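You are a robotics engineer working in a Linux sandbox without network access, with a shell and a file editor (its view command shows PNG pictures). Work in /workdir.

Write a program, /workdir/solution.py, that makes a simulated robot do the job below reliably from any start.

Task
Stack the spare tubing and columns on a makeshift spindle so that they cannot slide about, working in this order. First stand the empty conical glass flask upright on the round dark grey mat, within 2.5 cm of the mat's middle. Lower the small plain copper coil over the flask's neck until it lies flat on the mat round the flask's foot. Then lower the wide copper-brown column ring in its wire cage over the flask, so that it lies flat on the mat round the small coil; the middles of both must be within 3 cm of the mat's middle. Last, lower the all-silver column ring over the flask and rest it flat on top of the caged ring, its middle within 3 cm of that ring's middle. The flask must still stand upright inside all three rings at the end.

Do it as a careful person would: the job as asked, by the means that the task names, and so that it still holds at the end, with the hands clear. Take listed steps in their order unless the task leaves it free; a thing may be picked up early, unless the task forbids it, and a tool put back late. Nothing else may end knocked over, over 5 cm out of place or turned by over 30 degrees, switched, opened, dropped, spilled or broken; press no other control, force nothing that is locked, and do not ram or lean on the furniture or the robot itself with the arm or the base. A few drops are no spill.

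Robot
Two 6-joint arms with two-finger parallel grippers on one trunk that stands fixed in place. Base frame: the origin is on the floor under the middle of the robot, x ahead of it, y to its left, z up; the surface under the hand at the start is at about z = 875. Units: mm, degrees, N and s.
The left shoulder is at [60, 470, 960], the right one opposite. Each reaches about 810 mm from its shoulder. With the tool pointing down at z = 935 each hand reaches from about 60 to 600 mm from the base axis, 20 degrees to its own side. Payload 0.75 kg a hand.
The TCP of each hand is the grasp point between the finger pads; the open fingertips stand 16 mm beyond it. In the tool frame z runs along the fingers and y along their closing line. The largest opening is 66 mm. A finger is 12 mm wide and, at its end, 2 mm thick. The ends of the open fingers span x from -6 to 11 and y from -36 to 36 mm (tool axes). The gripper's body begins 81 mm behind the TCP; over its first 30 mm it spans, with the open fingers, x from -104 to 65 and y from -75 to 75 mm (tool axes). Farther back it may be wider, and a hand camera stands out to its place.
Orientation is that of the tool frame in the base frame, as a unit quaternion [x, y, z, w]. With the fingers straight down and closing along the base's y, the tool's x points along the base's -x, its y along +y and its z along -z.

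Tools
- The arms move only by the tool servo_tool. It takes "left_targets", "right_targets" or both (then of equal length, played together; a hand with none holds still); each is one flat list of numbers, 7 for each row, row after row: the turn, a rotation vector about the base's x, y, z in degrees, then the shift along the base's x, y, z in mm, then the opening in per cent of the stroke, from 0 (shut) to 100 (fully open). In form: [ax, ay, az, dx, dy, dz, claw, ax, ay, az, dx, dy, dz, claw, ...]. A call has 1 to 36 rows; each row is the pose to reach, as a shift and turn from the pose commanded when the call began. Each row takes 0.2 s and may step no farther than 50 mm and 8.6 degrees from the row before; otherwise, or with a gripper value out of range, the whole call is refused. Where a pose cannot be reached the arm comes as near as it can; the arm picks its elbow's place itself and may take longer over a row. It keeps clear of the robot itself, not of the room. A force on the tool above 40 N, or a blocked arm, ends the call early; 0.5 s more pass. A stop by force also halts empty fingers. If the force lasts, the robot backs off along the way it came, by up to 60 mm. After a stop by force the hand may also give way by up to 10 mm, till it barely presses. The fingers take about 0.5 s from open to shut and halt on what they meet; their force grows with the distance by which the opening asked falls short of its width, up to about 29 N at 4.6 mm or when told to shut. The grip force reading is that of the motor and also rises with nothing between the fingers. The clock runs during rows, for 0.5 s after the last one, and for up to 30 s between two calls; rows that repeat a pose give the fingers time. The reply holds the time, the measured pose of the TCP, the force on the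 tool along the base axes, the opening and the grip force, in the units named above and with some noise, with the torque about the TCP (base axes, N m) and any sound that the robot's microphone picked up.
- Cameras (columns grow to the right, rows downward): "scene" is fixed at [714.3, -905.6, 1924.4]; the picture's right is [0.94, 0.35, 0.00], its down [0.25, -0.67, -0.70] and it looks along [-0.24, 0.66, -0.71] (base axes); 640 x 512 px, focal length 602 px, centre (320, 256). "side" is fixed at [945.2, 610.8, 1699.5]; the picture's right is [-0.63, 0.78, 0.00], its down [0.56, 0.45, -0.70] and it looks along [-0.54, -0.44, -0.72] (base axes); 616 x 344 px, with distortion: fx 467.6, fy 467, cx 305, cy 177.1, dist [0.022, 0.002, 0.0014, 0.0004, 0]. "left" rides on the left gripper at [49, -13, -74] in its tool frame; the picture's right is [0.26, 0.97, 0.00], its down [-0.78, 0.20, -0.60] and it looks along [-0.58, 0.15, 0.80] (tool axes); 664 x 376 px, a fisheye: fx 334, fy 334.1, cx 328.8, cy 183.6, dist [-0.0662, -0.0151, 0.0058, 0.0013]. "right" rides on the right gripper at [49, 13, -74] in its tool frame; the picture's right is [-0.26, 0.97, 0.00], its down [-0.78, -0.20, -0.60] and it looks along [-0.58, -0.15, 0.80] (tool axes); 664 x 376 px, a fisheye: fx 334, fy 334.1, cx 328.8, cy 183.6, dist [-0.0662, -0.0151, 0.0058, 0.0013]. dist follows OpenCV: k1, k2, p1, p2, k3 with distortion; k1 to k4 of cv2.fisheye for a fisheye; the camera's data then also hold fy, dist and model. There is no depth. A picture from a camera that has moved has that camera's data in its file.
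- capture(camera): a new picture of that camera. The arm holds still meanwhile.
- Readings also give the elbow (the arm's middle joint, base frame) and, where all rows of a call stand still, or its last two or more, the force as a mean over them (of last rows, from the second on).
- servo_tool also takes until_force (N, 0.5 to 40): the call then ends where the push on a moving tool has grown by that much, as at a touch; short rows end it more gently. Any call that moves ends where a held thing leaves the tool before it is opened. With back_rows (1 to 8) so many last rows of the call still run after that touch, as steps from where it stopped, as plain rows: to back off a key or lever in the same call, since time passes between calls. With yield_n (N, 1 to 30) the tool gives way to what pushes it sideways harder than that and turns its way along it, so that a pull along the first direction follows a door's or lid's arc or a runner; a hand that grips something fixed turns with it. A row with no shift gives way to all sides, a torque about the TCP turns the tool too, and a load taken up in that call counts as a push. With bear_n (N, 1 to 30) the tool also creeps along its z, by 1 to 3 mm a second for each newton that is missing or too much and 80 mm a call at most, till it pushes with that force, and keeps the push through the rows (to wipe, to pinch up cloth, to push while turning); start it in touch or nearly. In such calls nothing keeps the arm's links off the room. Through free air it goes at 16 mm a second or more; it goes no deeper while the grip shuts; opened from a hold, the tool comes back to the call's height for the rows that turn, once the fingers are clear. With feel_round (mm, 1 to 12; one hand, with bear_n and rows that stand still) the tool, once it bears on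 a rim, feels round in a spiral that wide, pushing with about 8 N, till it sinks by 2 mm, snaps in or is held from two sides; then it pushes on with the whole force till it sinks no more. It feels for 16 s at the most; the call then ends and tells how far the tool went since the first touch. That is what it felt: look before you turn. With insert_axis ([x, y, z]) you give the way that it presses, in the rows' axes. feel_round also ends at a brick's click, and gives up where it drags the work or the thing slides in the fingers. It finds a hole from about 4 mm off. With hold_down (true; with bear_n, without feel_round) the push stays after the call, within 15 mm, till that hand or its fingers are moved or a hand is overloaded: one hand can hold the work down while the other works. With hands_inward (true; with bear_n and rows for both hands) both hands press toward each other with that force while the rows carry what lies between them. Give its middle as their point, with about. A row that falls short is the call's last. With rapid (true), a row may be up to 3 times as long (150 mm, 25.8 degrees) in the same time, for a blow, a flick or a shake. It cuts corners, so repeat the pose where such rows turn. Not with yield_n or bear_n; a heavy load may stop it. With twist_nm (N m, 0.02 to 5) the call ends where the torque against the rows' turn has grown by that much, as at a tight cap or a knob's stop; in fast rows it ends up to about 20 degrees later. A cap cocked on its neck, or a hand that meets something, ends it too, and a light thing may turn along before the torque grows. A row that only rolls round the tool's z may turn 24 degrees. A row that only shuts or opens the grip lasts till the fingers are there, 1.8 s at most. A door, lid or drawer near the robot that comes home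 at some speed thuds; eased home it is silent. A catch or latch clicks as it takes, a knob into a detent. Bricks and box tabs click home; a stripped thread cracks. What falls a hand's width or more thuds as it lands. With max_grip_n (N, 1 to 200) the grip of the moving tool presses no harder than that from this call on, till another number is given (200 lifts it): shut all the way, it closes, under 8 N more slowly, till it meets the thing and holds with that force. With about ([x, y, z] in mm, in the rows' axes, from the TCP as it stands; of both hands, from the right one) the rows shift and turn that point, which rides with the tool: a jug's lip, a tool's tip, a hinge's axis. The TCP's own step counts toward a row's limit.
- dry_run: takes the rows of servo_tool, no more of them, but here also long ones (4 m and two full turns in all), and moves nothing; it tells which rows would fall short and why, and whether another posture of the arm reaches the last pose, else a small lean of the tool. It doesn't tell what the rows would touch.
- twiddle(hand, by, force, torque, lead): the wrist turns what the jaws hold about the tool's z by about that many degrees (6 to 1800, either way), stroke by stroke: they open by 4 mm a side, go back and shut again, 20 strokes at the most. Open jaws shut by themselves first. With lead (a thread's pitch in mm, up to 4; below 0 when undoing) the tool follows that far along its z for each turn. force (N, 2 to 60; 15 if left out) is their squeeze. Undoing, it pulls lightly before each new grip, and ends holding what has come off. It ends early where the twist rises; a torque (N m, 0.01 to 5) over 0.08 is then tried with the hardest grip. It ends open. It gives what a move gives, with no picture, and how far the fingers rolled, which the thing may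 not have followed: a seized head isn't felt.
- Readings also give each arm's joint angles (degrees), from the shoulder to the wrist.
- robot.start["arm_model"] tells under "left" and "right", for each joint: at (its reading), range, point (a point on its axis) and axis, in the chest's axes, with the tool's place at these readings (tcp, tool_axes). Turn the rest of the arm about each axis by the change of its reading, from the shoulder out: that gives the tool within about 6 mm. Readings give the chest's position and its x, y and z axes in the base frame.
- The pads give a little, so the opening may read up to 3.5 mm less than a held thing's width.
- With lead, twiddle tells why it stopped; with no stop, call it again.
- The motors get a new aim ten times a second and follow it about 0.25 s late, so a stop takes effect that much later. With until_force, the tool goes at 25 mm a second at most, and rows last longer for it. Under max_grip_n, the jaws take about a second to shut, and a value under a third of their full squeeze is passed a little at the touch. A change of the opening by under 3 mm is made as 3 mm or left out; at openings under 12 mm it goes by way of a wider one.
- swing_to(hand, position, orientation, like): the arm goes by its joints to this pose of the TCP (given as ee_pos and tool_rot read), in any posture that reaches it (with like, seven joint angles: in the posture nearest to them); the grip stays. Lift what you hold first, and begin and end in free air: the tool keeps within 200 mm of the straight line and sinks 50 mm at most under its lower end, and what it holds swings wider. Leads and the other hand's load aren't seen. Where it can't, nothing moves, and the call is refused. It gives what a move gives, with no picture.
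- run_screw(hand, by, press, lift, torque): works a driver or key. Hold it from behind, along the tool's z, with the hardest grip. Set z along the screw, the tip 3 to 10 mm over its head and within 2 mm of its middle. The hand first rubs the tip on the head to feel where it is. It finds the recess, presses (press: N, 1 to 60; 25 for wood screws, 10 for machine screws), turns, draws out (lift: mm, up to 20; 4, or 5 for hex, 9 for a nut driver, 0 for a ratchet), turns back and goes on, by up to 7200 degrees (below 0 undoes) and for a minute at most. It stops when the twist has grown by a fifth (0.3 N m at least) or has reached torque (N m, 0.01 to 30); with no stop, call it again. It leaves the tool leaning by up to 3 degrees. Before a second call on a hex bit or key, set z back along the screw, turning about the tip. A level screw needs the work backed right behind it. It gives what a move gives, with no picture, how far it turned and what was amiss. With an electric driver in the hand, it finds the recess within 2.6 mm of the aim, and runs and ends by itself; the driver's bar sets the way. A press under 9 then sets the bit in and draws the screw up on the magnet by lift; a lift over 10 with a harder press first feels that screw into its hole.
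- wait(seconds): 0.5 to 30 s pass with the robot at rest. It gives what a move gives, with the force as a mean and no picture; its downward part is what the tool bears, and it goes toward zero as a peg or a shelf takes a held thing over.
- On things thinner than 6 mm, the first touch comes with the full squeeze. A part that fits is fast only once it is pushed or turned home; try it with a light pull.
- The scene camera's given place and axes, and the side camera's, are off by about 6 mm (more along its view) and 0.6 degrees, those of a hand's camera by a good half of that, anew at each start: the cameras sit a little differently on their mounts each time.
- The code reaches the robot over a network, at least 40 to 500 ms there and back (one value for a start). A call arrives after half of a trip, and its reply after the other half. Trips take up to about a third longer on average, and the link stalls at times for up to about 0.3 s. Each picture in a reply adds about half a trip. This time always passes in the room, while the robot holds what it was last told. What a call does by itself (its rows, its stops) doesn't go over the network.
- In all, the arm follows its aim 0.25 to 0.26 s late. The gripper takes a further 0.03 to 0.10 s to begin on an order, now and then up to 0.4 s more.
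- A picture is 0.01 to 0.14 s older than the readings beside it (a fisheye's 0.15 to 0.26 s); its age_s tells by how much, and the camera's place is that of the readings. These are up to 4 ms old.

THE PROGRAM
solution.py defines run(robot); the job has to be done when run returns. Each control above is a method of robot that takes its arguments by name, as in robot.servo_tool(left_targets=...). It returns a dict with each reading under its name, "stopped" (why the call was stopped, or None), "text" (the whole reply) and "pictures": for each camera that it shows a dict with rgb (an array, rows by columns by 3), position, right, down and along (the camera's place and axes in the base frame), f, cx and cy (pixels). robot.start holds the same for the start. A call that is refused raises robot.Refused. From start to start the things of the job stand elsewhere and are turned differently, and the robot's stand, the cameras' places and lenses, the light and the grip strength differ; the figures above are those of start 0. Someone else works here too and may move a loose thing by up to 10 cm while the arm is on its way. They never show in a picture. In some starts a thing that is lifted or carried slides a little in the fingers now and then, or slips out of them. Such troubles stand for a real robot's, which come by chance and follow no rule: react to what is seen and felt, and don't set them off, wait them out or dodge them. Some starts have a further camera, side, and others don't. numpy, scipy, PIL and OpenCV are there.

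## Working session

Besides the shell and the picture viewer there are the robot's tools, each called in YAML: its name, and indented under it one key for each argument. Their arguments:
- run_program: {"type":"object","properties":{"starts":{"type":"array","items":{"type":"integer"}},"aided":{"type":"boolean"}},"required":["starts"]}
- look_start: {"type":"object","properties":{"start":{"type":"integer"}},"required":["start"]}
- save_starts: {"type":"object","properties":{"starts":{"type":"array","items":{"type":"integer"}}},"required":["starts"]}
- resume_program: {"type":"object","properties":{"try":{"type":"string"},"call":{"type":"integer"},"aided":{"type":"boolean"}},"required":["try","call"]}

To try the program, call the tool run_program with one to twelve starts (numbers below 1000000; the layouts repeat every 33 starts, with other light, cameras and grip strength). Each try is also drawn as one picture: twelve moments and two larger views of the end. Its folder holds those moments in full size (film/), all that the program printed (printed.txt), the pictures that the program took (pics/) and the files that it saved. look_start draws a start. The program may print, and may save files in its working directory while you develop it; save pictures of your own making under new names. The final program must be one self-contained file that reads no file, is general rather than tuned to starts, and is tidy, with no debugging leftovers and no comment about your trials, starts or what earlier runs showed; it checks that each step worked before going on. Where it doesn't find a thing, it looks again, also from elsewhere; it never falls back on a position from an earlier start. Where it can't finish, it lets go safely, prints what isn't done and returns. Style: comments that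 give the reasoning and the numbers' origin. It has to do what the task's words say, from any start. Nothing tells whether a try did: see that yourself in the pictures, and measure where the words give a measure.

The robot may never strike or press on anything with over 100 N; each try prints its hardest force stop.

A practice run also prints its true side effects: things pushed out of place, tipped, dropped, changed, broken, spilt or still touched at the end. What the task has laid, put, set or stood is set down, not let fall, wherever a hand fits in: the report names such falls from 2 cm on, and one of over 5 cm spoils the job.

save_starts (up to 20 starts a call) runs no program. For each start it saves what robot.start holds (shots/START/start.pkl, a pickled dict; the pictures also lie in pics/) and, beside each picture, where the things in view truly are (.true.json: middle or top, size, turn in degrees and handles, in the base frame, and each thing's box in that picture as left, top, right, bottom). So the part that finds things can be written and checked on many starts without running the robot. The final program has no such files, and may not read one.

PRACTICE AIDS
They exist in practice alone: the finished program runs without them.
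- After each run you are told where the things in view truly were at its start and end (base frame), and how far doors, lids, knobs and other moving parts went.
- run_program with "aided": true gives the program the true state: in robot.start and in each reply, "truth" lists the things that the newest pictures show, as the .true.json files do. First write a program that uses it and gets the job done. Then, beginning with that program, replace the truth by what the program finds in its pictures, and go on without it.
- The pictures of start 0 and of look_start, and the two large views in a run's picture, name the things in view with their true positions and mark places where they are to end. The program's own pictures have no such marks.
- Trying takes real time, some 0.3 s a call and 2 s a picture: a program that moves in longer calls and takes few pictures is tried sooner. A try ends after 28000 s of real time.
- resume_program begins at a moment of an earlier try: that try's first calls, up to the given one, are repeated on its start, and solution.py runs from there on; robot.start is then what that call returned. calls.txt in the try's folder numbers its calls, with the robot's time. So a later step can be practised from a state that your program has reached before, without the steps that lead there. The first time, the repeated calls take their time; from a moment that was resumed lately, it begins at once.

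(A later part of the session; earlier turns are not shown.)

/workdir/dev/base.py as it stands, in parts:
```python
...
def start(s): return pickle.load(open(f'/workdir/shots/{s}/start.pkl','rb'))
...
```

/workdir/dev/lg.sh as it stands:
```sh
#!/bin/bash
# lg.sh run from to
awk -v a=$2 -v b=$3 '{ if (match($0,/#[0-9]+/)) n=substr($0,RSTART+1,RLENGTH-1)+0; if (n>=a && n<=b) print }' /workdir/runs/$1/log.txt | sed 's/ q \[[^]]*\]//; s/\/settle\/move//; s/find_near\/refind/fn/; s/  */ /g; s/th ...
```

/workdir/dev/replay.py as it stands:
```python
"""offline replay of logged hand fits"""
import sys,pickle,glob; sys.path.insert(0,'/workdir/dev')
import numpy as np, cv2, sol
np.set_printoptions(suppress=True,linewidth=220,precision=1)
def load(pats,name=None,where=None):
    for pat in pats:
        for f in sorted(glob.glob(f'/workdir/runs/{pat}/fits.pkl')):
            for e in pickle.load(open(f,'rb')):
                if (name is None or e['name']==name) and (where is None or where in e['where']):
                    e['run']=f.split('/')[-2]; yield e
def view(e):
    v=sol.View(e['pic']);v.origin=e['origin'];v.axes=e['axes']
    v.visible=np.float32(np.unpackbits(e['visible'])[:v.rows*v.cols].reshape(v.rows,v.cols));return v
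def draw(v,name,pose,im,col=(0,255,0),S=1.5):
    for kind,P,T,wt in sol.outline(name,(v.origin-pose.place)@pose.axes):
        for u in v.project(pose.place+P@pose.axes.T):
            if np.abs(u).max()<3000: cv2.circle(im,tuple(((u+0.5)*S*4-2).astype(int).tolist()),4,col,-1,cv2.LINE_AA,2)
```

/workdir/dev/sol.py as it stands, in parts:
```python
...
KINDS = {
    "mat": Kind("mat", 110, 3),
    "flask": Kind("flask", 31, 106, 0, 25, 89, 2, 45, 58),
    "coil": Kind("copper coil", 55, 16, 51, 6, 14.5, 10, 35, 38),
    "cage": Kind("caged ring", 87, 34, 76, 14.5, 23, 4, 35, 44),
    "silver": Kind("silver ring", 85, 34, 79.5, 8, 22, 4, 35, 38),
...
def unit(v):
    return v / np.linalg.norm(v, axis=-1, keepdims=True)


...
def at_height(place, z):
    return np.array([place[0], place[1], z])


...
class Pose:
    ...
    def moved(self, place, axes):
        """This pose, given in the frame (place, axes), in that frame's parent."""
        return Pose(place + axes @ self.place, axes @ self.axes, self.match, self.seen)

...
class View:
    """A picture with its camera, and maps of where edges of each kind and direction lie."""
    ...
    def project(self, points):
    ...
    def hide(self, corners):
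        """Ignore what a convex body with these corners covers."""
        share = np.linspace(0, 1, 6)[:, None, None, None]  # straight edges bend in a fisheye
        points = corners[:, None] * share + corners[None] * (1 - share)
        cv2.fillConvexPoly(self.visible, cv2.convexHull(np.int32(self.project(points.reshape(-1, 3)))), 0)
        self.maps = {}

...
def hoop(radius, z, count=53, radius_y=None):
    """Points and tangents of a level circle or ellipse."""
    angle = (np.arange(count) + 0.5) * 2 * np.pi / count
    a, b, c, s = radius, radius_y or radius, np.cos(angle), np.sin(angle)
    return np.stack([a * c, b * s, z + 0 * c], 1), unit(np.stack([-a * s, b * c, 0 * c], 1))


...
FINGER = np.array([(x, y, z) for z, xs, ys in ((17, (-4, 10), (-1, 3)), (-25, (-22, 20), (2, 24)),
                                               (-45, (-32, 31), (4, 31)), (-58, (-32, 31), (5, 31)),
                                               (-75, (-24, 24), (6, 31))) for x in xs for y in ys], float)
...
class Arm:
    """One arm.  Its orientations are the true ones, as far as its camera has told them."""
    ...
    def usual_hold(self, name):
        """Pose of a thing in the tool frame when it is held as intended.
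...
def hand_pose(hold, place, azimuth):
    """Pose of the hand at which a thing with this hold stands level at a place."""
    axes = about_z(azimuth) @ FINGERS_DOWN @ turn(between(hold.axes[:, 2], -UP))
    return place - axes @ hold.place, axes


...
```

```bash
cd /workdir; python dev/rs.py 012; grep -h "stack/find_near" runs/01[12]*/log.txt | cut -c1-200 | head -80
```

```text
== 012_start17 ['#104', '181s']
   ** moved coil [297.0, 190.0, 883.0] -> [292.0, 194.0, 883.0] tilt 0 at call 35
   end: flask 2 coil 4 cage 6 silver 2 z [931, 886, 895, 929] tilt [0, 0, 0, 0]
   low: 77:ct/first_fault:mat 0.14/0.68; 103:ct/first_fault:silver 0.27/0.79; 103:ct/first_fault:mat 0.14/0.38
== 012_start18 ['#159', '241s']
   ** moved coil [362.0, 160.0, 883.0] -> [355.0, 161.0, 883.0] tilt 0 at call 34
   !! stack/set_down the copper coil meets something 12 mm above its place
   ** moved flask [363.0, -48.0, 931.0] -> [360.0, -41.0, 931.0] tilt 0 at call 53
   ** moved mat [366.0, -47.0, 876.0] -> [363.0, -40.0, 876.0] tilt 0 at call 53
   !! stack/set_down the copper coil meets something 9 mm above its place
   ** moved flask [359.0, -44.0, 931.0] -> [353.0, -41.0, 931.0] tilt 0 at call 67
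   ** moved mat [362.0, -43.0, 876.0] -> [356.0, -40.0, 876.0] tilt 0 at call 67
   ** moved silver [405.0, -288.0, 892.0] -> [406.0, -279.0, 894.0] tilt 2 at call 141
   end: flask 2 coil 6 cage 6 silver 3 z [931, 886, 895, 929] tilt [0, 0, 0, 0]
   low: 118:stack/aim:coil 0.36/0.17; 158:ct/first_fault:cage 0.27/0.93; 158:ct/first_fault:mat 0.08/0.44
== 012_start19 ['#117', '242s']
   !! stack/set_down the copper coil meets something 16 mm above its place
   !! stack/aim the copper coil is not seen round the flask
   ** moved silver [328.0, -376.0, 892.0] -> [330.0, -366.0, 894.0] tilt 2 at call 98
   end: flask 9 coil 10 cage 10 silver 4 z [931, 886, 895, 929] tilt [0, 0, 0, 0]
   low: 73:stack/aim:coil 0.39/0.16; 76:stack/aim:coil 0.52/0.20; 116:ct/first_fault:mat 0.28/0.39
== 012_start20 ['#103', '189s']
   end: flask 4 coil 4 cage 1 silver 2 z [931, 886, 895, 929] tilt [0, 0, 0, 0]
   low: 102:ct/first_fault:cage 0.28/0.89; 102:ct/first_fault:silver 0.25/0.81; 102:ct/first_fault:mat 0.16/0.33
== 012_start21 ['#110', '243s']
   ** moved coil [336.0, 117.0, 883.0] -> [336.0, 109.0, 884.0] tilt 1 at call 38
   ** moved silver [346.0, -412.0, 892.0] -> [339.0, -414.0, 894.0] tilt 1 at call 90
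   end: flask 5 coil 4 cage 4 silver 4 z [931, 886, 895, 929] tilt [0, 0, 0, 0]
   low: 109:ct/first_fault:cage 0.28/0.94; 109:ct/first_fault:silver 0.25/0.82; 109:ct/first_fault:mat 0.47/0.24
== 012_start22 ['#127', '212s']
   ** moved coil [345.0, 78.0, 883.0] -> [339.0, 77.0, 884.0] tilt 1 at call 37
   !! stack/travel the right arm was stopped: stopped in row 5 (right hand): the held thing left the tool; the commanded pose is now the measured one
   ** moved coil [343.0, 71.0, 883.0] -> [336.0, 65.0, 883.0] tilt 0 at call 56
   end: flask 3 coil 9 cage 3 silver 2 z [931, 886, 895, 929] tilt [0, 0, 0, 0]
   low: 60:stack:flask 0.46/0.19; 126:ct/first_fault:silver 0.22/0.77; 126:ct/first_fault:mat 0.13/0.38
== 012_start23 ['#113', '193s']
   ** moved coil [350.0, 150.0, 883.0] -> [392.0, 127.0, 883.0] tilt 0 at call 27
   ** moved coil [392.0, 127.0, 883.0] -> [399.0, 124.0, 883.0] tilt 0 at call 28
   ** moved coil [399.0, 124.0, 883.0] -> [407.0, 120.0, 883.0] tilt 0 at call 29
   end: flask 2 coil 6 cage 6 silver 3 z [931, 886, 895, 929] tilt [0, 0, 0, 0]
   low: 95:ick/check_hold:silver 0.19/0.46; 97:ack/check_hold:silver 0.13/0.47; 97:ack/check_hold:silver 0.24/0.50; 100:ack/check_hold:silver 0.24/0.49; 100:ack/check_hold:silver 0.25/0.49; 112:ct/first_fault:cage 0.28/0.91; 112:ct/first_fault:silver 0.19/0.81; 112:ct/first_fault:mat 0.16/0.38
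== 012_start24 ['#102', '190s']
   ** moved coil [318.0, 94.0, 883.0] -> [309.0, 89.0, 883.0] tilt 0 at call 57
   !! stack/miss the flask is not under the hand
   end: flask 6 coil 152 cage 558 silver 787 z [931, 884, 892, 892] tilt [0, 2, 0, 0]
   low: 61:stack:flask 0.44/0.16; 61:stack:flask 0.45/0.16; 61:stack:flask 0.43/0.16; 61:stack:flask 0.16/0.44; 77:sweep:flask 0.06/1.00; 77:sweep:flask 0.08/1.00; 77:sweep:flask 0.09/1.00; 77:sweep:flask 0.09/1.00; 85:sweep:flask 0.05/1.00; 85:sweep:flask 0.08/1.00; 85:sweep:flask 0.07/1.00; 85:sweep:flask 0.07/1.00; 92:sweep:flask 0.06/1.00; 92:sweep:flask 0.08/1.00
   fit#15 stack/find_near/refind mat [388.2  -1.7 874.5] d[-3.5  0.3 -0.5] tilt [-0.3  0.7] m 0.55 s 0.44 true-off [-1.8 -1.7  0. ] t0
   fit#40 stack/find_near/refind flask [387.7  -4.1 866.9] d[-2.8 -2.7 -7.6] tilt [-0.2  0.4] m 0.43 s 0.28 true-off [ -3.3  -6.1 -11.1] t0
   fit#64 stack/find_near/refind flask [388.4   3.6 874. ] d[-1.1  7.3 -1.6] tilt [ 3.7 -0.2] m 0.54 s 0.57 true-off [-2.6  3.6 -4. ] t0
   fit#90 stack/find_near/refind flask [395.2 -19.  869.1] d[  5.1 -11.5  -6.2] tilt [-0.9  1.8] m 0.56 s 0.71 true-off [  4.2 -15.   -8.9] t0
   fit#15 stack/find_near/refind mat [395.5   0.1 878. ] d[ 1.7 -3.7  3. ] tilt [-2.1 -0.2] m 0.53 s 0.48 true-off [5.5 0.1 3.5] t0
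   fit#42 stack/find_near/refind flask [386.8  -1.3 877.2] d[-7.5 -1.7 -1.2] tilt [-0.1  2.7] m 0.53 s 0.56 true-off [-1.2 -0.3 -0.8] t0
   fit#70 stack/find_near/refind flask [389.7  -1.  876.2] d[-3.8 -0.9 -1.8] tilt [-1.  3.] m 0.56 s 0.63 true-off [ 2.7 -1.  -1.8] t0
   fit#99 stack/find_near/refind flask [387.5   6.3 874.5] d[-6.1  5.3 -3.6] tilt [-1.9 -3.7] m 0.50 s 0.54 true-off [ 0.5  6.3 -3.5] t0
   fit#23 stack/find_near/refind mat [349.1 -42.5 875.2] d[-9.4 -8.7  0.2] tilt [-1.1  1.4] m 0.55 s 0.43 true-off [-0.9 -0.5  0.7] t0
   fit#47 stack/find_near/refind flask [350.9 -39.  873.5] d[-2.5  4.7 -2.2] tilt [2.4 1.3] m 0.60 s 0.28 true-off [-3.1  1.  -4.5] t0
   fit#72 stack/find_near/refind flask [353.6 -40.2 874.7] d[ 0.5  3.8 -1. ] tilt [2.3 0.8] m 0.58 s 0.56 true-off [-0.4  0.8 -3.3] t0
   fit#97 stack/find_near/refind flask [356.5 -40.3 872.8] d[ 3.4  2.9 -4. ] tilt [-0.9  0.9] m 0.56 s 0.62 true-off [ 2.5  0.7 -5.2] t0
   fit#18 stack/find_near/refind mat [391.7 -50.  872.6] d[  8.6 -12.5  -2.4] tilt [-1.3 -1. ] m 0.54 s 0.48 true-off [ 1.7  0.  -1.9] t0
   fit#42 stack/find_near/refind flask [385.8 -47.4 871.4] d[-5.7  4.2 -0.6] tilt [0.8 3. ] m 0.54 s 0.26 true-off [-3.2  1.6 -6.6] t0
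   fit#67 stack/find_near/refind flask [389.7 -36.7 875.1] d[-2.2 13.2  1.9] tilt [3.7 1.2] m 0.53 s 0.56 true-off [ 0.7 11.3 -2.9] t0
   fit#91 stack/find_near/refind flask [395.9 -50.7 875.8] d[ 4.1 -0.4  3.3] tilt [-1.8 -1.5] m 0.51 s 0.71 true-off [ 6.9 -2.7 -2.2] t0
   fit#20 stack/find_near/refind mat [ 384.2 -142.1  873.8] d[ 1.  14.2 -1.2] tilt [1.9 0. ] m 0.50 s 0.46 true-off [-5.8  7.9 -0.7] t0
   fit#69 stack/find_near/refind flask [ 386.5 -148.2  872.2] d[-2.3 -3.3 -3.7] tilt [-1.6  1.3] m 0.51 s 0.32 true-off [-4.5  5.8 -5.8] t0
   fit#118 stack/find_near/refind flask [ 399.1 -141.7  876.1] d[10.5  3.4 -0.9] tilt [ 1.5 -0.3] m 0.54 s 0.57 true-off [ 8.1 12.3 -1.9] t0
   fit#142 stack/find_near/refind flask [ 399.8 -148.7  876. ] d[ 1.8 -4.9 -2.4] tilt [-1.8  0.5] m 0.58 s 0.62 true-off [ 3.8  3.3 -2. ] t0
   fit#16 stack/find_near/refind mat [388.5 -54.8 875.2] d[6.4 6.5 0.2] tilt [ 0.3 -0.7] m 0.49 s 0.47 true-off [-1.5 -4.8  0.7] t0
   fit#41 stack/find_near/refind flask [382.3 -53.2 874.6] d[-4.7  2.2 -1.9] tilt [1.8 1.2] m 0.56 s 0.35 true-off [-6.7 -2.2 -3.4] t0
   fit#66 stack/find_near/refind flask [382.9 -58.6 877.9] d[-4.  -0.3  2.2] tilt [0.5 0.6] m 0.47 s 0.63 true-off [-6.1 -5.6 -0.1] t0
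   fit#92 stack/find_near/refind flask [399.5 -65.5 875. ] d[12.2 -4.2 -1.4] tilt [-4.3 -0.2] m 0.51 s 0.71 true-off [10.5 -8.5 -3. ] t0
   fit#15 stack/find_near/refind mat [376.1 -30.2 879.9] d[ 0.3 -0.9  4.9] tilt [ 0.2 -0.3] m 0.55 s 0.45 true-off [ -0.9 -12.2   5.4] t0
   fit#39 stack/find_near/refind flask [378.8 -23.3 878.4] d[ 1.5  4.9 -3.5] tilt [ 2.6 -2.2] m 0.49 s 0.50 true-off [-1.2 -4.3  0.4] t0
   fit#67 stack/find_near/refind flask [374.3 -28.4 879.5] d[-2.1  3.  -1.9] tilt [ 1.1 -0.3] m 0.57 s 0.53 true-off [-4.7 -7.4  1.5] t0
   fit#80 stack/find_near/refind flask [372.5 -31.8 880.1] d[-0.8  0.   0.1] tilt [-0.1  0.2] m 0.55 s 0.68 true-off [ -6.5 -10.8   2.1] t0
   fit#108 stack/find_near/refind flask [385.6 -36.8 865. ] d[  6.   -5.4 -18.9] tilt [0.3 3.2] m 0.52 s 0.63 true-off [  3.6 -14.8 -13. ] t0
   fit#15 stack/find_near/refind mat [344.6 -89.  880. ] d[ 2.4 -8.5  5. ] tilt [-0.3 -0.7] m 0.54 s 0.45 true-off [ -5.4 -14.    5.5] t0
   fit#41 stack/find_near/refind flask [345.6 -88.7 878.1] d[ 1.6 -0.2 -3.2] tilt [ 1.  -0.2] m 0.56 s 0.29 true-off [ -7.4 -10.7   0.1] t0
   fit#67 stack/find_near/refind flask [352.1 -92.4 882.7] d[ 7.9 -3.5  0.4] tilt [-0.1 -1.9] m 0.56 s 0.60 true-off [ -0.9 -13.4   4.7] t0
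   fit#93 stack/find_near/refind flask [ 349.8 -102.2  869.4] d[  5.5 -13.1 -13.1] tilt [-0.7  2.2] m 0.56 s 0.66 true-off [ -3.2 -23.2  -8.6] t0
   fit#15 stack/find_near/refind mat [407.1 -54.9 883.7] d[10.5 -6.6  8.7] tilt [-3.2 -1.1] m 0.52 s 0.49 true-off [ 5.1 -3.9  9.2] t0
   fit#39 stack/find_near/refind flask [403.3 -60.4 883.4] d[-1.9 -8.5 -1.3] tilt [-2.5  0.3] m 0.47 s 0.62 true-off [ 1.3 -7.4  5.4] t0
   fit#64 stack/find_near/refind flask [400.8 -67.6 888.4] d[ -3.8 -16.5   3.6] tilt [-4.6  0.6] m 0.53 s 0.71 true-off [ -1.2 -14.6  10.4] t0
   fit#89 stack/find_near/refind flask [400.3 -47.1 872.8] d[ -4.7   5.5 -10.3] tilt [-1.2 -0.9] m 0.53 s 0.51 true-off [-1.7  5.9 -5.2] t0
   fit#15 stack/find_near/refind mat [367.8 -53.3 872.1] d[ 3.1 -2.2 -2.9] tilt [ 0.8 -0.6] m 0.56 s 0.47 true-off [ 1.8 -5.3 -2.4] t0
   fit#38 stack/find_near/refind flask [363.8 -68.2 867.3] d[ -4.9 -11.   -4.1] tilt [-6.3  2.8] m 0.40 s 0.35 true-off [  0.8 -19.2 -10.7] t0
   fit#54 stack/find_near/refind flask [366.3 -40.9 860.8] d[-5.4  9.6 -0.6] tilt [ 4.3 -0.6] m 0.40 s 0.49 true-off [  6.3   0.1 -17.2] t0
   fit#92 stack/find_near/refind flask [358.  -39.7 873.9] d[-6.9 10.7  9. ] tilt [3.2 0.2] m 0.52 s 0.32 true-off [ 5.   2.3 -4.1] t0
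   fit#118 stack/find_near/refind flask [359.4 -30.3 870.7] d[ 1.5 21.  -0.7] tilt [ 7.  -0.7] m 0.56 s 0.44 true-off [ 6.4 13.7 -7.3] t0
   fit#145 stack/find_near/refind flask [366.7 -42.4 877.1] d[8.4 9.2 4.5] tilt [-1.8 -0.2] m 0.53 s 0.66 true-off [13.7  1.6 -0.9] t0
   fit#16 stack/find_near/refind mat [399.4 -19.  872.7] d[-3.1 10.1 -2.3] tilt [1.6 4.5] m 0.49 s 0.41 true-off [ 2.4  4.  -1.8] t0
   fit#39 stack/find_near/refind flask [399.2 -28.7 861.1] d[ -5.8  -7.2 -11.5] tilt [-2.6  2.5] m 0.43 s 0.34 true-off [ -4.8  -8.7 -16.9] t0
   fit#48 stack/find_near/refind flask [405.9  -5.6 869.7] d[-0.3 15.6 10.9] tilt [ 7.6 -1.8] m 0.55 s 0.38 true-off [ 0.9 14.4 -8.3] t0
   fit#73 stack/find_near/refind flask [402.4 -11.3 871. ] d[-3.  14.  -0.4] tilt [ 5.8 -0.1] m 0.56 s 0.38 true-off [-1.6 10.7 -7. ] t0
   fit#76 stack/find_near/refind flask [400.1 -27.3 876.4] d[-2.  -0.2 -2. ] tilt [-0.5  1. ] m 0.55 s 0.40 true-off [-3.9 -5.3 -1.6] t0
   fit#102 stack/find_near/refind flask [405.  -33.4 868.9] d[-0.7 -5.2 -2. ] tilt [-5.   0.7] m 0.48 s 0.62 true-off [ 0.  -8.4 -9.1] t0
   fit#15 stack/find_near/refind mat [377.7  -4.9 878.1] d[-0.  -2.7  3.1] tilt [-1.   0.1] m 0.55 s 0.47 true-off [ 0.7 -4.9  3.6] t0
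   fit#40 stack/find_near/refind flask [381.5  -4.7 879.1] d[ 2.4 -1.4 -0.7] tilt [ 0.2 -1. ] m 0.56 s 0.56 true-off [ 0.5 -5.7  1.1] t0
   fit#64 stack/find_near/refind flask [383.   -7.5 880. ] d[ 4.2 -4.3  0.2] tilt [-0.4 -1.7] m 0.54 s 0.69 true-off [ 2.  -8.5  2. ] t0
   fit#89 stack/find_near/refind flask [386.3   3.5 874.9] d[ 7.7  6.5 -6. ] tilt [-1.9 -2.3] m 0.52 s 0.69 true-off [ 5.3  2.5 -3.1] t0
   fit#15 stack/find_near/refind mat [400.9 -85.6 877.2] d[-1.  -6.8  2.2] tilt [-0.7 -0.1] m 0.53 s 0.43 true-off [ -4.1 -11.6   2.7] t0
   fit#42 stack/find_near/refind flask [414.5 -84.3 875.1] d[12.  -0.5 -2.3] tilt [-1.6  0.7] m 0.55 s 0.51 true-off [  5.5 -13.3  -2.9] t0
   fit#66 stack/find_near/refind flask [409.7 -76.1 877.4] d[-6.9  4.3  0.7] tilt [ 2.9 -1.8] m 0.59 s 0.37 true-off [ 0.7 -5.1 -0.6] t0
   fit#94 stack/find_near/refind flask [406.  -77.2 873.3] d[ 3.1  6.4 -5.2] tilt [2.5 2. ] m 0.55 s 0.75 true-off [-3.  -6.2 -4.7] t0
   fit#15 stack/find_near/refind mat [ 406.  -110.6  876.1] d[5.2 0.5 1.1] tilt [ 1.5 -0. ] m 0.51 s 0.47 true-off [-3.   1.4  1.6] t0
   fit#60 stack/find_near/refind flask [ 405.7 -111.   875.5] d[-0.5  0.7 -2. ] tilt [-0.2 -1.3] m 0.46 s 0.19 true-off [-3.3  3.  -2.5] t0
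   fit#86 stack/find_near/refind flask [ 414.8 -125.7  890.8] d[  8.1 -14.8  13.5] tilt [-1.  -3.2] m 0.52 s 0.78 true-off [  5.8 -12.7  12.8] t0
   fit#113 stack/find_near/refind flask [ 405.3 -110.9  874.4] d[  3.4   9.5 -14.3] tilt [-2.7  0.3] m 0.54 s 0.59 true-off [-3.7  2.1 -3.6] t0
   fit#15 stack/find_near/refind mat [431.5 -56.1 876. ] d[-4.1 -4.6  1. ] tilt [-0.4  0.3] m 0.51 s 0.44 true-off [2.5 0.9 1.5] t0
   fit#45 stack/find_near/refind flask [428.6 -52.8 876.1] d[-3.8  4.7  0.4] tilt [1.5 1.7] m 0.50 s 0.50 true-off [-0.4  5.2 -1.9] t0
   fit#72 stack/find_near/refind flask [431.9 -53.6 875.1] d[ 0.1  3.  -1.5] tilt [1.9 0.8] m 0.56 s 0.62 true-off [ 2.9  4.4 -2.9] t0
   fit#97 stack/find_near/refind flask [428.1 -56.2 872.4] d[-3.4  0.5 -3.8] tilt [-1.7 -0.7] m 0.51 s 0.56 true-off [-0.9  1.8 -5.6] t0
   fit#36 stack/find_near/refind mat [ 407.2 -173.3  876.2] d[-3.1  1.5  1.2] tilt [1.3 1.1] m 0.51 s 0.41 true-off [-3.8  9.7  1.7] t0
   fit#61 stack/find_near/refind flask [ 414.9 -178.7  873.1] d[ 1.8 -1.5 -2.5] tilt [-1.4 -0.1] m 0.44 s 0.16 true-off [-1.1  9.3 -4.9] t0
   fit#61 stack/find_near/refind flask [ 413.9 -178.2  875. ] d[ 0.3 -1.5 -0.7] tilt [-0.6  0.2] m 0.45 s 0.16 true-off [-2.1  9.8 -3. ] t0
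   fit#61 stack/find_near/refind flask [ 409.4 -181.8  875.7] d[ -7.1 -44.1   0. ] tilt [-2.5  2.7] m 0.43 s 0.16 true-off [-6.6  6.2 -2.3] t0
   fit#61 stack/find_near/refind flask [544.8 -50.9 870. ] d[ 2.2  5.8 -5.7] tilt [-0.2  0. ] m 0.16 s 0.44 true-off [128.8 137.1  -8. ] t0
```

```bash
cd /workdir; python - <<'E'
import pickle
s=pickle.load(open('shots/0/start.pkl','rb'))
print(s['arm_model'])
print(s.keys())
E
dev/lg.sh 012_start24 30 70 230
```

```text
{'left': {'at': [17.9, -10.59, 0.0, 95.61, -0.03, 95.47, 17.8], 'range': [[-175.0, 175.0], [-104.0, 70.0], [0.0, 0.0], [2.0, 178.0], [-175.0, 175.0], [-105.0, 126.0], [-175.0, 175.0]], 'point': [[60.0, 470.0, -48.0], [60.0, 470.0, 0.0], [60.0, 470.0, 0.0], [63.2, 469.0, 305.8], [252.8, 407.7, 323.2], [347.6, 377.1, 331.9], [346.8, 377.4, 227.2]], 'axis': [[0.0, 0.0, -1.0], [0.3074, 0.9516, 0.0], [0.0, 0.0, 0.0], [0.3074, 0.9516, 0.0], [-0.948, 0.3062, -0.0869], [0.3074, 0.9516, 0.0006], [0.0079, -0.0032, 1.0]], 'slides': [False, False, False, False, False, False, False], 'tcp': [346.1, 377.7, 132.2], 'tool_axes': [[-1.0, 0.0009, 0.0071], [0.0009, 1.0, 0.0031], [-0.0071, 0.0032, -1.0]]}, 'right': {'at': [63.03, 36.09, 0.0, 35.24, 0.06, 109.48, 62.86], 'range': [[-175.0, 175.0], [-104.0, 70.0], [0.0, 0.0], [2.0, 178.0], [-175.0, 175.0], [-105.0, 126.0], [-175.0, 175.0]], 'point': [[60.0, -470.0, -48.1], [60.0, -470.0, 0.0], [60.0, -470.0, 0.0], [162.0, -269.6, 207.4], [247.9, -100.7, 271.4], [290.8, -16.3, 303.4], [290.1, -17.6, 198.6]], 'axis': [[0.0, 0.0, 1.0], [-0.8913, 0.4534, 0.0], [0.0, 0.0, 0.0], [-0.8913, 0.4534, 0.0], [0.4296, 0.8444, 0.3201], [-0.8914, 0.4531, 0.0011], [-0.0074, -0.0122, -0.9999]], 'slides': [False, False, False, False, False, False, False], 'tcp': [289.4, -18.7, 103.7], 'tool_axes': [[-1.0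, -0.0026, 0.0066], [-0.0027, 0.9999, -0.0122], [-0.0066, -0.0122, -0.9999]]}}
dict_keys(['stopped', 'text', 'clock', 'left_ee_pos', 'left_tool_rot', 'left_force', 'left_wrist_torque', 'left_width', 'left_grasp_force', 'left_joint angles', 'left_elbow', 'right_ee_pos', 'right_tool_rot', 'right_force', 'right_wrist_torque', 'right_width', 'right_grasp_force', 'right_joint angles', 'right_elbow', 'chest position', 'chest axes', 'pictures', 'arm_model'])
#30 71s fetch/pick r n5 [377.2 13.2 965.4] F [1.4 3.7 6.6] w 58.0 0.0 flask:385,1,875,t0 
 fit#31 fetch/pick/sight/fn flask [377.3 15.8 875.2] d[-1.8 1.4 0.1] tilt [0.3 0.4] m 0.47 s 1.00 true-off [-7.7 14.8 0.2] t0
#32 73s fetch/pick/grip r n3 [377.2 13.5 965. ] F [2.1 2.9 6.9] w 24.5 33.4 flask:385,2,875,t0 
#33 75s fetch/pick/move r n3 [376.7 13.6 970.5] F [ -0.8 -2.3 -10.8] w 24.3 32.8 flask:384,1,880,t1 
 fit#34 fetch/pick/check_hold flask [376.9 13.6 880.6] d[ 0.1 -0.4 0.4] tilt [-1.6 0.1] m 0.45 s 0.63 true-off [-7.1 12.6 -0.4] t1
#35 78s stack/travel r n13 [ 411.1 -175.8 1015.8] F [10.1 13.6 -0.9] w 24.3 33.1 flask:416,-185,924,t2 
 fit#36 stack/check_hold flask [ 411. -171.8 926. ] d[-0.6 0.1 0. ] tilt [1. 0.] m 0.42 s 0.65 true-off [-5. 13.2 -0. ] t2
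 fit#36 stack/fn mat [ 407.2 -173.3 876.2] d[-3.1 1.5 1.2] tilt [1.3 1.1] m 0.51 s 0.41 true-off [-3.8 9.7 1.7] t0
#37 81s stack/set_down/carry r n5 [ 408.6 -180.5 980.5] F [-0.4 0.4 3.6] w 24.3 33.2 flask:414,-191,889,t2 
#38 82s stack/set_down/feel_down/move r n2 [ 409. -179.8 975.3] F [ -9.7 -10.8 -1.4] w 24.3 33.0 flask:414,-190,884,t2 
#39 83s stack/set_down/feel_down/move r n2 [ 410.2 -178.7 972.6] F [-1.3 -1.4 4.5] w 24.3 33.1 flask:416,-189,882,t2 
#40 84s stack/set_down/feel_down/move r n2 [ 410.6 -178.5 970.4] F [0. 3.4 5.8] w 24.3 33.2 flask:416,-189,880,t2 
#41 85s stack/set_down/feel_down/move r n2 [ 410.3 -179.3 968. ] F [0.9 3.5 7.4] w 24.3 32.3 flask:416,-190,877,t2 
#42 86s stack/set_down/feel_down/move r n2 [ 410.7 -178.2 968.1] F [2. 3.1 9.5] w 24.3 33.4 flask:416,-189,878,t2 
#43 88s stack/let_go/grip r n3 [ 410. -178.8 964.1] F [-0.3 2.4 5.9] w 44.5 0.1 flask:416,-188,878,t0 
#44 89s stack/let_go/move r n5 [ 409.9 -178.8 1005.1] F [ 2.3 2.9 -7.4] w 44.5 0.2 flask:416,-188,878,t0 
#45 91s stack/let_go/rise/move r n3 [ 410.7 -177.2 1054.7] F [ 0.2 1. -10.7] w 44.5 0.1 flask:416,-188,878,t0 
#46 92s stack/inspect/look_down/move r n2 [ 409.6 -176. 1077.7] F [ 0. 1. -10.6] w 65.9 0.1 flask:416,-188,878,t0 
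 fit#47 stack/inspect/first_fault/fn flask [ 417.6 -187.1 876.1] d[ 5.9 -11.7 -3. ] tilt [-2.8 -1.3] m 0.34 s 1.00 true-off [ 1.6 0.9 -1.9] t0
 fit#47 stack/inspect/first_fault/fn mat [ 409.8 -172.8 875.7] d[-3.3 4.4 3.1] tilt [1.9 1.4] m 0.46 s 0.73 true-off [-1.2 10.2 1.2] t0
#48 95s fetch/pick/move r n8 [ 335.1 52.5 1034.2] F [ -7.5 -26. -9.5] w 38.0 0.1 flask:416,-188,878,t0 coil:318,94,875,t0 
 fit#49 fetch/pick/sight/fn coil [316.8 109.6 876.6] d[-3.9 6.9 1.6] tilt [2.3 0.4] m 0.40 s 0.65 true-off [-1.2 15.6 1.6] t0
#50 97s fetch/pick r n5 [332.3 52.6 942.9] F [0.9 5.1 6.7] w 38.0 0.1 flask:416,-188,878,t0 coil:318,94,875,t0 
 fit#51 fetch/pick/sight/fn coil [312.7 104.9 873. ] d[-5.3 1.6 -1.5] tilt [ 0.2 -0.6] m 0.40 s 0.65 true-off [-5.3 10.9 -2. ] t0
#52 100s fetch/pick r n6 [325.6 53.6 894.1] F [1.1 4.3 5.9] w 38.0 0.0 flask:416,-188,878,t0 coil:318,94,875,t0 
 fit#53 fetch/pick/sight/fn coil [310. 105.3 873.8] d[-2. 0.7 0.5] tilt [-0.2 -0.7] m 0.46 s 0.65 true-off [-8. 11.3 -1.2] t0
#54 101s fetch/pick/feel_down/move r n2 [325.5 55.2 892.3] F [ -6.8 -23.3 2.7] w 37.6 0.0 flask:416,-188,878,t0 coil:318,94,875,t0 
#55 102s fetch/pick/feel_down/move r n2 [325.2 57.4 892.2] F [ -2.8 -11.3 7.4] w 37.6 0.1 flask:416,-188,878,t0 coil:318,94,875,t0 
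#56 103s fetch/pick/move r n2 [325. 57. 892.3] F [-0.6 -6.9 -4.6] w 38.2 0.8 flask:416,-188,878,t0 coil:318,94,875,t0 
** moved coil [318.0, 94.0, 883.0] -> [309.0, 89.0, 883.0] tilt 0 at call 57
#57 105s fetch/pick/grip r n3 [323.2 56.9 892.8] F [ -2.6 -10.9 -0.5] w 5.9 33.6 flask:416,-188,878,t0 coil:309,89,875,t0 
#58 106s fetch/pick/move r n3 [322.6 55.2 895.2] F [-1.4 -1.7 -8.1] w 5.7 32.8 flask:416,-188,878,t0 coil:308,87,875,t2 
 fit#59 fetch/pick/check_hold coil [300.7 98.8 875.6] d[-6.4 -4.2 -0.4] tilt [-1.2 0.3] m 0.48 s 0.41 true-off [-7.3 11.8 -1.4] t1
#60 112s stack/travel r n21 [ 399.5 -225.7 1044.2] F [11.3 14.1 4. ] w 5.9 33.2 flask:416,-188,878,t0 coil:392,-186,1024,t1 
 fit#61 stack/check_hold coil [ 389.6 -177.5 1026. ] d[-0.6 -0.2 -0.1] tilt [ 0.6 -0.5] m 0.51 s 0.42 true-off [-2.4 8.5 1. ] t1
 fit#61 stack/fn flask [ 414.9 -178.7 873.1] d[ 1.8 -1.5 -2.5] tilt [-1.4 -0.1] m 0.44 s 0.16 true-off [-1.1 9.3 -4.9] t0
 fit#61 stack/fn flask [ 413.9 -178.2 875. ] d[ 0.3 -1.5 -0.7] tilt [-0.6 0.2] m 0.45 s 0.16 true-off [-2.1 9.8 -3. ] t0
 fit#61 stack/fn flask [ 409.4 -181.8 875.7] d[ -7.1 -44.1 0. ] tilt [-2.5 2.7] m 0.43 s 0.16 true-off [-6.6 6.2 -2.3] t0
 fit#61 stack/fn flask [544.8 -50.9 870. ] d[ 2.2 5.8 -5.7] tilt [-0.2 0. ] m 0.16 s 0.44 true-off [128.8 137.1 -8. ] t0
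!! stack/miss the flask is not under the hand
#62 114s take_stock r n0 [ 399.2 -226.2 1043.9] F [ 9. 12.2 1.3] w 5.9 32.4 flask:416,-188,878,t0 coil:391,-187,1024,t1 
survey {'mat': ([410.0, -173.0], 0.34), 'flask': ([413.0, -177.0], 0.34), 'coil': ([310.0, 105.0], 0.3), 'cage': ([401.0, 379.0], 0.47), 'silver': ([392.0, -417.0], 0.4)}
#65 119s put_aside/put_on_bench/travel r n9 [366.3 -78.1 983.5] F [ -8.5 -15.1 -2.7] w 5.9 33.0 flask:416,-188,878,t0 coil:361,-42,963,t1 
 fit#66 put_aside/put_on_bench/check_hold coil [356.9 -30.1 964.6] d[0.7 0. 0.1] tilt [-0.1 -0.2] m 0.52 s 0.41 true-off [-4.1 11.9 0.6] t1
#67 122s put_aside/put_on_bench/set_down/carry r n10 [366.1 -75.9 905.1] F [2.5 3.8 6. ] w 5.9 32.9 flask:416,-188,878,t0 coil:363,-41,885,t1 
#68 124s put_aside/put_on_bench/set_down/feel_down/move r n2 [365.4 -75.5 899.9] F [ -8.2 -16. -0.2] w 5.7 33.0 flask:416,-188,878,t0 coil:362,-40,880,t1 
#69 125s put_aside/put_on_bench/set_down/feel_down/move r n2 [366. -74.9 896.5] F [ -7.1 -11.4 1.7] w 5.7 32.7 flask:416,-188,878,t0 coil:362,-40,877,t1 
#70 126s put_aside/put_on_bench/set_down/feel_down/move r n2 [368.1 -74.9 895.8] F [-0.3 0.1 7.5] w 5.7 33.0 flask:416,-188,878,t0 coil:365,-40,876,t1 
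```

```bash
cd /workdir; cat > dev/t17.py <<'E'
"""visibility of the flask / ring below as a function of the stand-off"""
import sys; sys.path.insert(0,'/workdir/dev')
import replay, numpy as np, cv2, sol, pickle
from sol import *
s=pickle.load(open('shots/0/start.pkl','rb'))
class R: start=s
arm=Arm(R,'right')
pic=s['pictures']['right']
cam_o=(np.array(pic['position'])-arm.place)@arm.axes
cam_a=arm.axes.T@np.array([pic['right'],pic['down'],pic['along']]).T
v=View(pic); vis0=v.visible.copy()
for name in ('coil','cage','silver'):
    kind=KINDS[name];hold=arm.usual_hold(name)
    place,axes=hand_pose(hold,np.array([0,0,106+34.]),0)
    v.visible=vis0.copy();v.origin=place+axes@cam_o;v.axes=axes@cam_a
    for side in (1,-1): v.hide(place+((FINGER+[0,kind.width/2,0])*[1,side,1])@axes.T)
    pose=hold.moved(place,axes)
    wall=np.array([hoop(kind.wall+r,z,24)[0] for r in (-7,10) for z in (0,kind.height+1)])
    for i in range(24): v.hide(pose.place+wall[:,[i-1,i]].reshape(-1,3)@pose.axes.T)
    outward=-np.sign(hold.place[1])*axes[:,1];back=unit(at_height(-axes[:,2],0))
    print(name,'back',back,'outward',outward,'cam',v.origin)
    def seen(P): return cv2.remap(v.visible,np.float32(v.project(P))[None],None,cv2.INTER_NEAREST).mean()
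    print('   out:', *[f'{o:11d}' for o in range(-60,71,10)])
    for b in range(0,101,10):
        row=[]
        for o in range(-60,71,10):
            f=-b*back-o*outward
            r={'coil':100,'cage':52,'silver':80}[name];z={'coil':0,'cage':10,'silver':33}[name]
            row.append('%3d/%3d/%3d'%(100*seen(f+hoop(28.9,1.3,80)[0]),100*seen(f+hoop(12.75,103.6,80)[0]),100*seen(f+hoop(r,z,80)[0])))
        print('b%3d   '%b,*row)
E
python dev/t17.py
```

```text
coil back [ 1. -0.  0.] outward [0. 1. 0.] cam [  9.9  63.8 250.1]
   out:         -60         -50         -40         -30         -20         -10           0          10          20          30          40          50          60          70
b  0      0/  0/ 32   0/  0/ 32   0/  0/ 32   0/  0/ 33   0/  0/ 31   0/  0/ 31   0/  0/ 28   0/  0/ 26   0/  0/ 26   0/  0/ 23   0/ 11/ 22   0/ 17/ 23   0/ 22/ 27   0/ 25/ 31
b 10      0/ 16/ 36   0/  0/ 36   0/  0/ 36   0/  8/ 35   0/ 22/ 33   0/ 26/ 32   0/ 31/ 32   0/ 33/ 32   0/ 38/ 28   8/ 42/ 25  12/ 45/ 21  16/ 47/ 21  18/ 51/ 22  21/ 33/ 25
b 20     20/ 33/ 40  12/ 18/ 38   5/  6/ 38   0/ 21/ 36   2/ 37/ 36  10/ 53/ 37  16/ 56/ 33  22/ 61/ 32  26/ 63/ 31  28/ 67/ 28  31/ 71/ 22  32/ 76/ 18  33/ 80/ 17  35/ 50/ 13
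b 30     27/ 51/ 41  21/ 36/ 41  13/ 11/ 41   6/ 28/ 40   8/ 43/ 40  16/ 83/ 38  21/ 97/ 38  28/100/ 35  40/100/ 32  41/100/ 31  42/100/ 26  43/100/ 15  45/ 81/ 12  46/ 51/  7
b 40     35/ 70/ 32  27/ 46/ 33  22/ 15/ 36  20/ 28/ 40  13/ 51/ 42  18/ 73/ 41  25/100/ 40  31/100/ 38  41/100/ 36  51/100/ 33  53/100/ 28  53/ 81/ 12  56/ 57/ 10  57/ 38/  6
b 50     42/ 83/ 31  36/ 56/ 32  28/ 32/ 30  31/ 10/ 32  16/ 33/ 32  22/ 50/ 35  26/ 65/ 38  32/ 78/ 41  40/ 85/ 40  63/ 81/ 36  63/ 67/ 32  67/ 53/ 23  68/ 41/ 10  70/ 22/  6
b 60     51/100/ 28  45/ 67/ 30  37/ 47/ 27  40/ 23/ 30  27/ 10/ 31  23/ 28/ 32  28/ 41/ 32  35/ 47/ 33  43/ 50/ 35  66/ 48/ 41  78/ 41/ 37  82/ 32/ 31  83/ 15/ 13  88/  0/  5
b 70     65/ 62/ 27  55/ 60/ 27  46/ 47/ 31  33/ 43/ 31  38/ 20/ 30  30/  0/ 30  35/ 11/ 30  50/ 21/ 30  58/ 25/ 32  72/ 22/ 32  91/ 13/ 32 100/  0/ 30 100/  0/ 27 100/  0/ 12
b 80     71/ 38/ 27  60/ 46/ 27  50/ 38/ 28  40/ 25/ 28  40/ 21/ 27  26/ 26/ 28  36/  0/ 28  43/  0/ 31  52/  0/ 30  60/  0/ 31  70/  0/ 31  78/  0/ 26  92/  0/ 22 100/  0/ 21
b 90     76/  0/ 27  65/ 16/ 28  55/ 30/ 27  45/ 26/ 28  33/ 16/ 28  38/ 12/ 30  30/ 13/ 31  37/ 28/ 28  45/ 20/ 30  51/ 10/ 30  57/  8/ 28  65/ 16/ 26  67/ 27/ 23  71/ 37/ 22
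b100     82/  0/ 26  70/  0/ 27  58/  0/ 28  50/  0/ 28  40/ 23/ 30  37/ 12/ 30  32/ 12/ 28  28/ 13/ 31  35/ 23/ 31  42/ 47/ 28  47/ 46/ 28  52/ 48/ 27  55/ 52/ 25  58/ 61/ 23
cage back [ 1. -0.  0.] outward [0. 1. 0.] cam [  6.5  88.8 253.6]
   out:         -60         -50         -40         -30         -20         -10           0          10          20          30          40          50          60          70
b  0      0/  0/  2   0/  0/  0   0/  0/  3   0/  0/  7   0/  0/ 11   0/  0/ 15   0/  0/ 18   0/  0/ 21   0/  0/ 21   0/  0/ 23   0/  0/ 23   0/  0/ 26   0/  6/ 26   0/ 16/ 26
b 10      0/  0/  8   0/  0/ 10   0/  0/  7   0/  0/ 11   0/ 10/ 15   0/ 17/ 17   0/ 22/ 22   0/ 26/ 27   0/ 31/ 31   0/ 35/ 31   0/ 37/ 31   3/ 41/ 33  11/ 43/ 33  13/ 46/ 33
b 20      0/  1/ 18   0/ 15/ 17   0/ 31/ 15   0/ 41/ 15   8/ 43/ 17  15/ 47/ 21  17/ 51/ 25  18/ 53/ 30  21/ 57/ 36  23/ 60/ 38  26/ 63/ 38  27/ 66/ 40  28/ 70/ 41  31/ 73/ 41
b 30      3/  7/ 25   0/ 25/ 25   3/ 38/ 23  10/ 67/ 18  16/ 71/ 21  22/ 75/ 23  31/ 80/ 27  33/ 85/ 32  36/ 96/ 37  36/100/ 43  38/100/ 46  40/100/ 46  41/100/ 46  43/100/ 46
b 40     13/  0/ 31   0/ 36/ 32   7/ 61/ 31  15/100/ 26  20/100/ 22  26/100/ 25  33/100/ 30  46/100/ 33  46/100/ 37  48/100/ 51  50/100/ 51  51/100/ 51  51/100/ 53  53/100/ 53
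b 50     20/  0/ 37  12/ 28/ 37  12/ 52/ 35  17/ 83/ 33  25/100/ 25  30/100/ 27  38/100/ 31  56/100/ 36  58/100/ 40  60/100/ 50  61/100/ 57  63/100/ 58  63/100/ 58  66/100/ 60
b 60     28/  0/ 43  18/ 15/ 42  15/ 42/ 41  22/ 63/ 40  28/100/ 26  35/100/ 28  41/100/ 32  57/100/ 36  71/100/ 41  73/100/ 52  73/100/ 63  76/100/ 65  78/100/ 66  80/100/ 66
b 70     36/ 26/ 50  23/  0/ 50  18/ 30/ 47  27/ 47/ 45  33/ 65/ 36  41/ 90/ 30  50/100/ 33  70/100/ 36  90/100/ 40  93/100/ 51 100/100/ 71 100/100/ 71 100/100/ 73 100/ 83/ 73
b 80     40/ 17/ 56  26/  0/ 56  17/  0/ 56  31/ 28/ 51  41/ 45/ 41  51/ 57/ 31  62/ 66/ 33  75/ 78/ 36 100/ 90/ 41 100/ 90/ 51 100/ 88/ 71 100/ 76/ 81 100/ 65/ 81 100/ 55/ 83
b 90     42/ 11/ 48  30/  3/ 65  13/  0/ 62  25/  0/ 57  37/ 21/ 50  47/ 32/ 32  57/ 42/ 36  67/ 50/ 40  95/ 51/ 48 100/ 55/ 58 100/ 51/ 70 100/ 50/ 88 100/ 40/100 100/ 31/100
b100     46/  3/ 38  35/  0/ 46  18/  0/ 52  18/  0/ 56  32/  0/ 60  41/  0/ 43  50/ 12/ 45  61/ 23/ 50  75/ 25/ 55 100/ 30/ 60 100/ 25/ 66 100/ 21/ 73 100/ 11/ 80 100/  0/ 86
silver back [ 1. -0.  0.] outward [0. 1. 0.] cam [  6.5  92.3 252.6]
   out:         -60         -50         -40         -30         -20         -10           0          10          20          30          40          50          60          70
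b  0      0/  0/ 27   0/  0/ 27   0/  0/ 25   0/  0/ 25   0/  0/ 22   0/  0/ 22   0/  0/ 25   0/  0/ 27   0/  0/ 30   0/  0/ 33   0/  0/ 38   0/ 10/ 38   0/ 17/ 38   0/ 22/ 38
b 10      0/  0/ 31   0/  0/ 31   0/  1/ 31   0/ 12/ 30   0/ 18/ 28   0/ 23/ 23   0/ 28/ 26   0/ 31/ 28   0/ 36/ 31   0/ 38/ 35  10/ 41/ 40  13/ 43/ 41  16/ 47/ 43  18/ 51/ 43
b 20      0/  7/ 36   0/ 22/ 35   0/ 41/ 33   6/ 46/ 33  13/ 48/ 32  18/ 51/ 30  21/ 53/ 27  23/ 58/ 30  25/ 61/ 32  26/ 63/ 36  28/ 68/ 41  31/ 71/ 46  32/ 76/ 46  33/ 81/ 47
b 30      1/ 16/ 40   0/ 31/ 38   6/ 50/ 38  12/ 72/ 37  18/ 76/ 36  26/ 81/ 33  36/ 86/ 27  36/100/ 30  38/100/ 32  40/100/ 36  41/100/ 40  43/100/ 51  43/100/ 51  45/100/ 51
b 40     10/ 16/ 43   3/ 46/ 43  11/ 71/ 42  17/100/ 41  22/100/ 40  30/100/ 36  38/100/ 26  48/100/ 30  48/100/ 32  51/100/ 35  53/100/ 41  53/100/ 53  55/100/ 53  56/100/ 56
b 50     18/  0/ 37   6/ 38/ 41  15/ 62/ 46  21/100/ 43  27/100/ 42  33/100/ 40  41/100/ 32  60/100/ 27  61/100/ 30  62/100/ 31  63/100/ 36  66/100/ 51  66/100/ 58  68/100/ 58
b 60     25/  0/ 35  17/ 28/ 38  18/ 51/ 37  26/ 80/ 41  31/100/ 45  38/100/ 42  47/100/ 37  71/100/ 27  73/100/ 28  76/100/ 30  78/100/ 31  78/100/ 36  81/100/ 60  85/100/ 63
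b 70     31/  0/ 35  16/ 15/ 35  23/ 38/ 37  31/ 57/ 40  38/ 81/ 41  46/100/ 43  60/100/ 40  83/100/ 26 100/100/ 27 100/100/ 28 100/100/ 30 100/100/ 33 100/100/ 43 100/100/ 50
b 80     35/ 13/ 35  21/  0/ 36  21/ 22/ 38  35/ 40/ 37  46/ 55/ 41  56/ 68/ 41  68/ 92/ 38  83/100/ 28 100/100/ 27 100/100/ 28 100/100/ 28 100/100/ 32 100/ 86/ 41 100/ 67/ 43
b 90     38/  6/ 36  25/  0/ 36  15/  0/ 37  31/ 15/ 38  42/ 35/ 40  51/ 43/ 38  62/ 55/ 37  76/ 63/ 35 100/ 66/ 27 100/ 71/ 28 100/ 65/ 31 100/ 61/ 33 100/ 53/ 40 100/ 43/ 42
b100     41/  0/ 36  28/  0/ 38  17/  0/ 38  25/  0/ 40  36/  0/ 40  46/ 17/ 37  55/ 30/ 37  67/ 36/ 35  90/ 38/ 28 100/ 42/ 31 100/ 40/ 35 100/ 36/ 36 100/ 28/ 43 100/ 17/ 45
```

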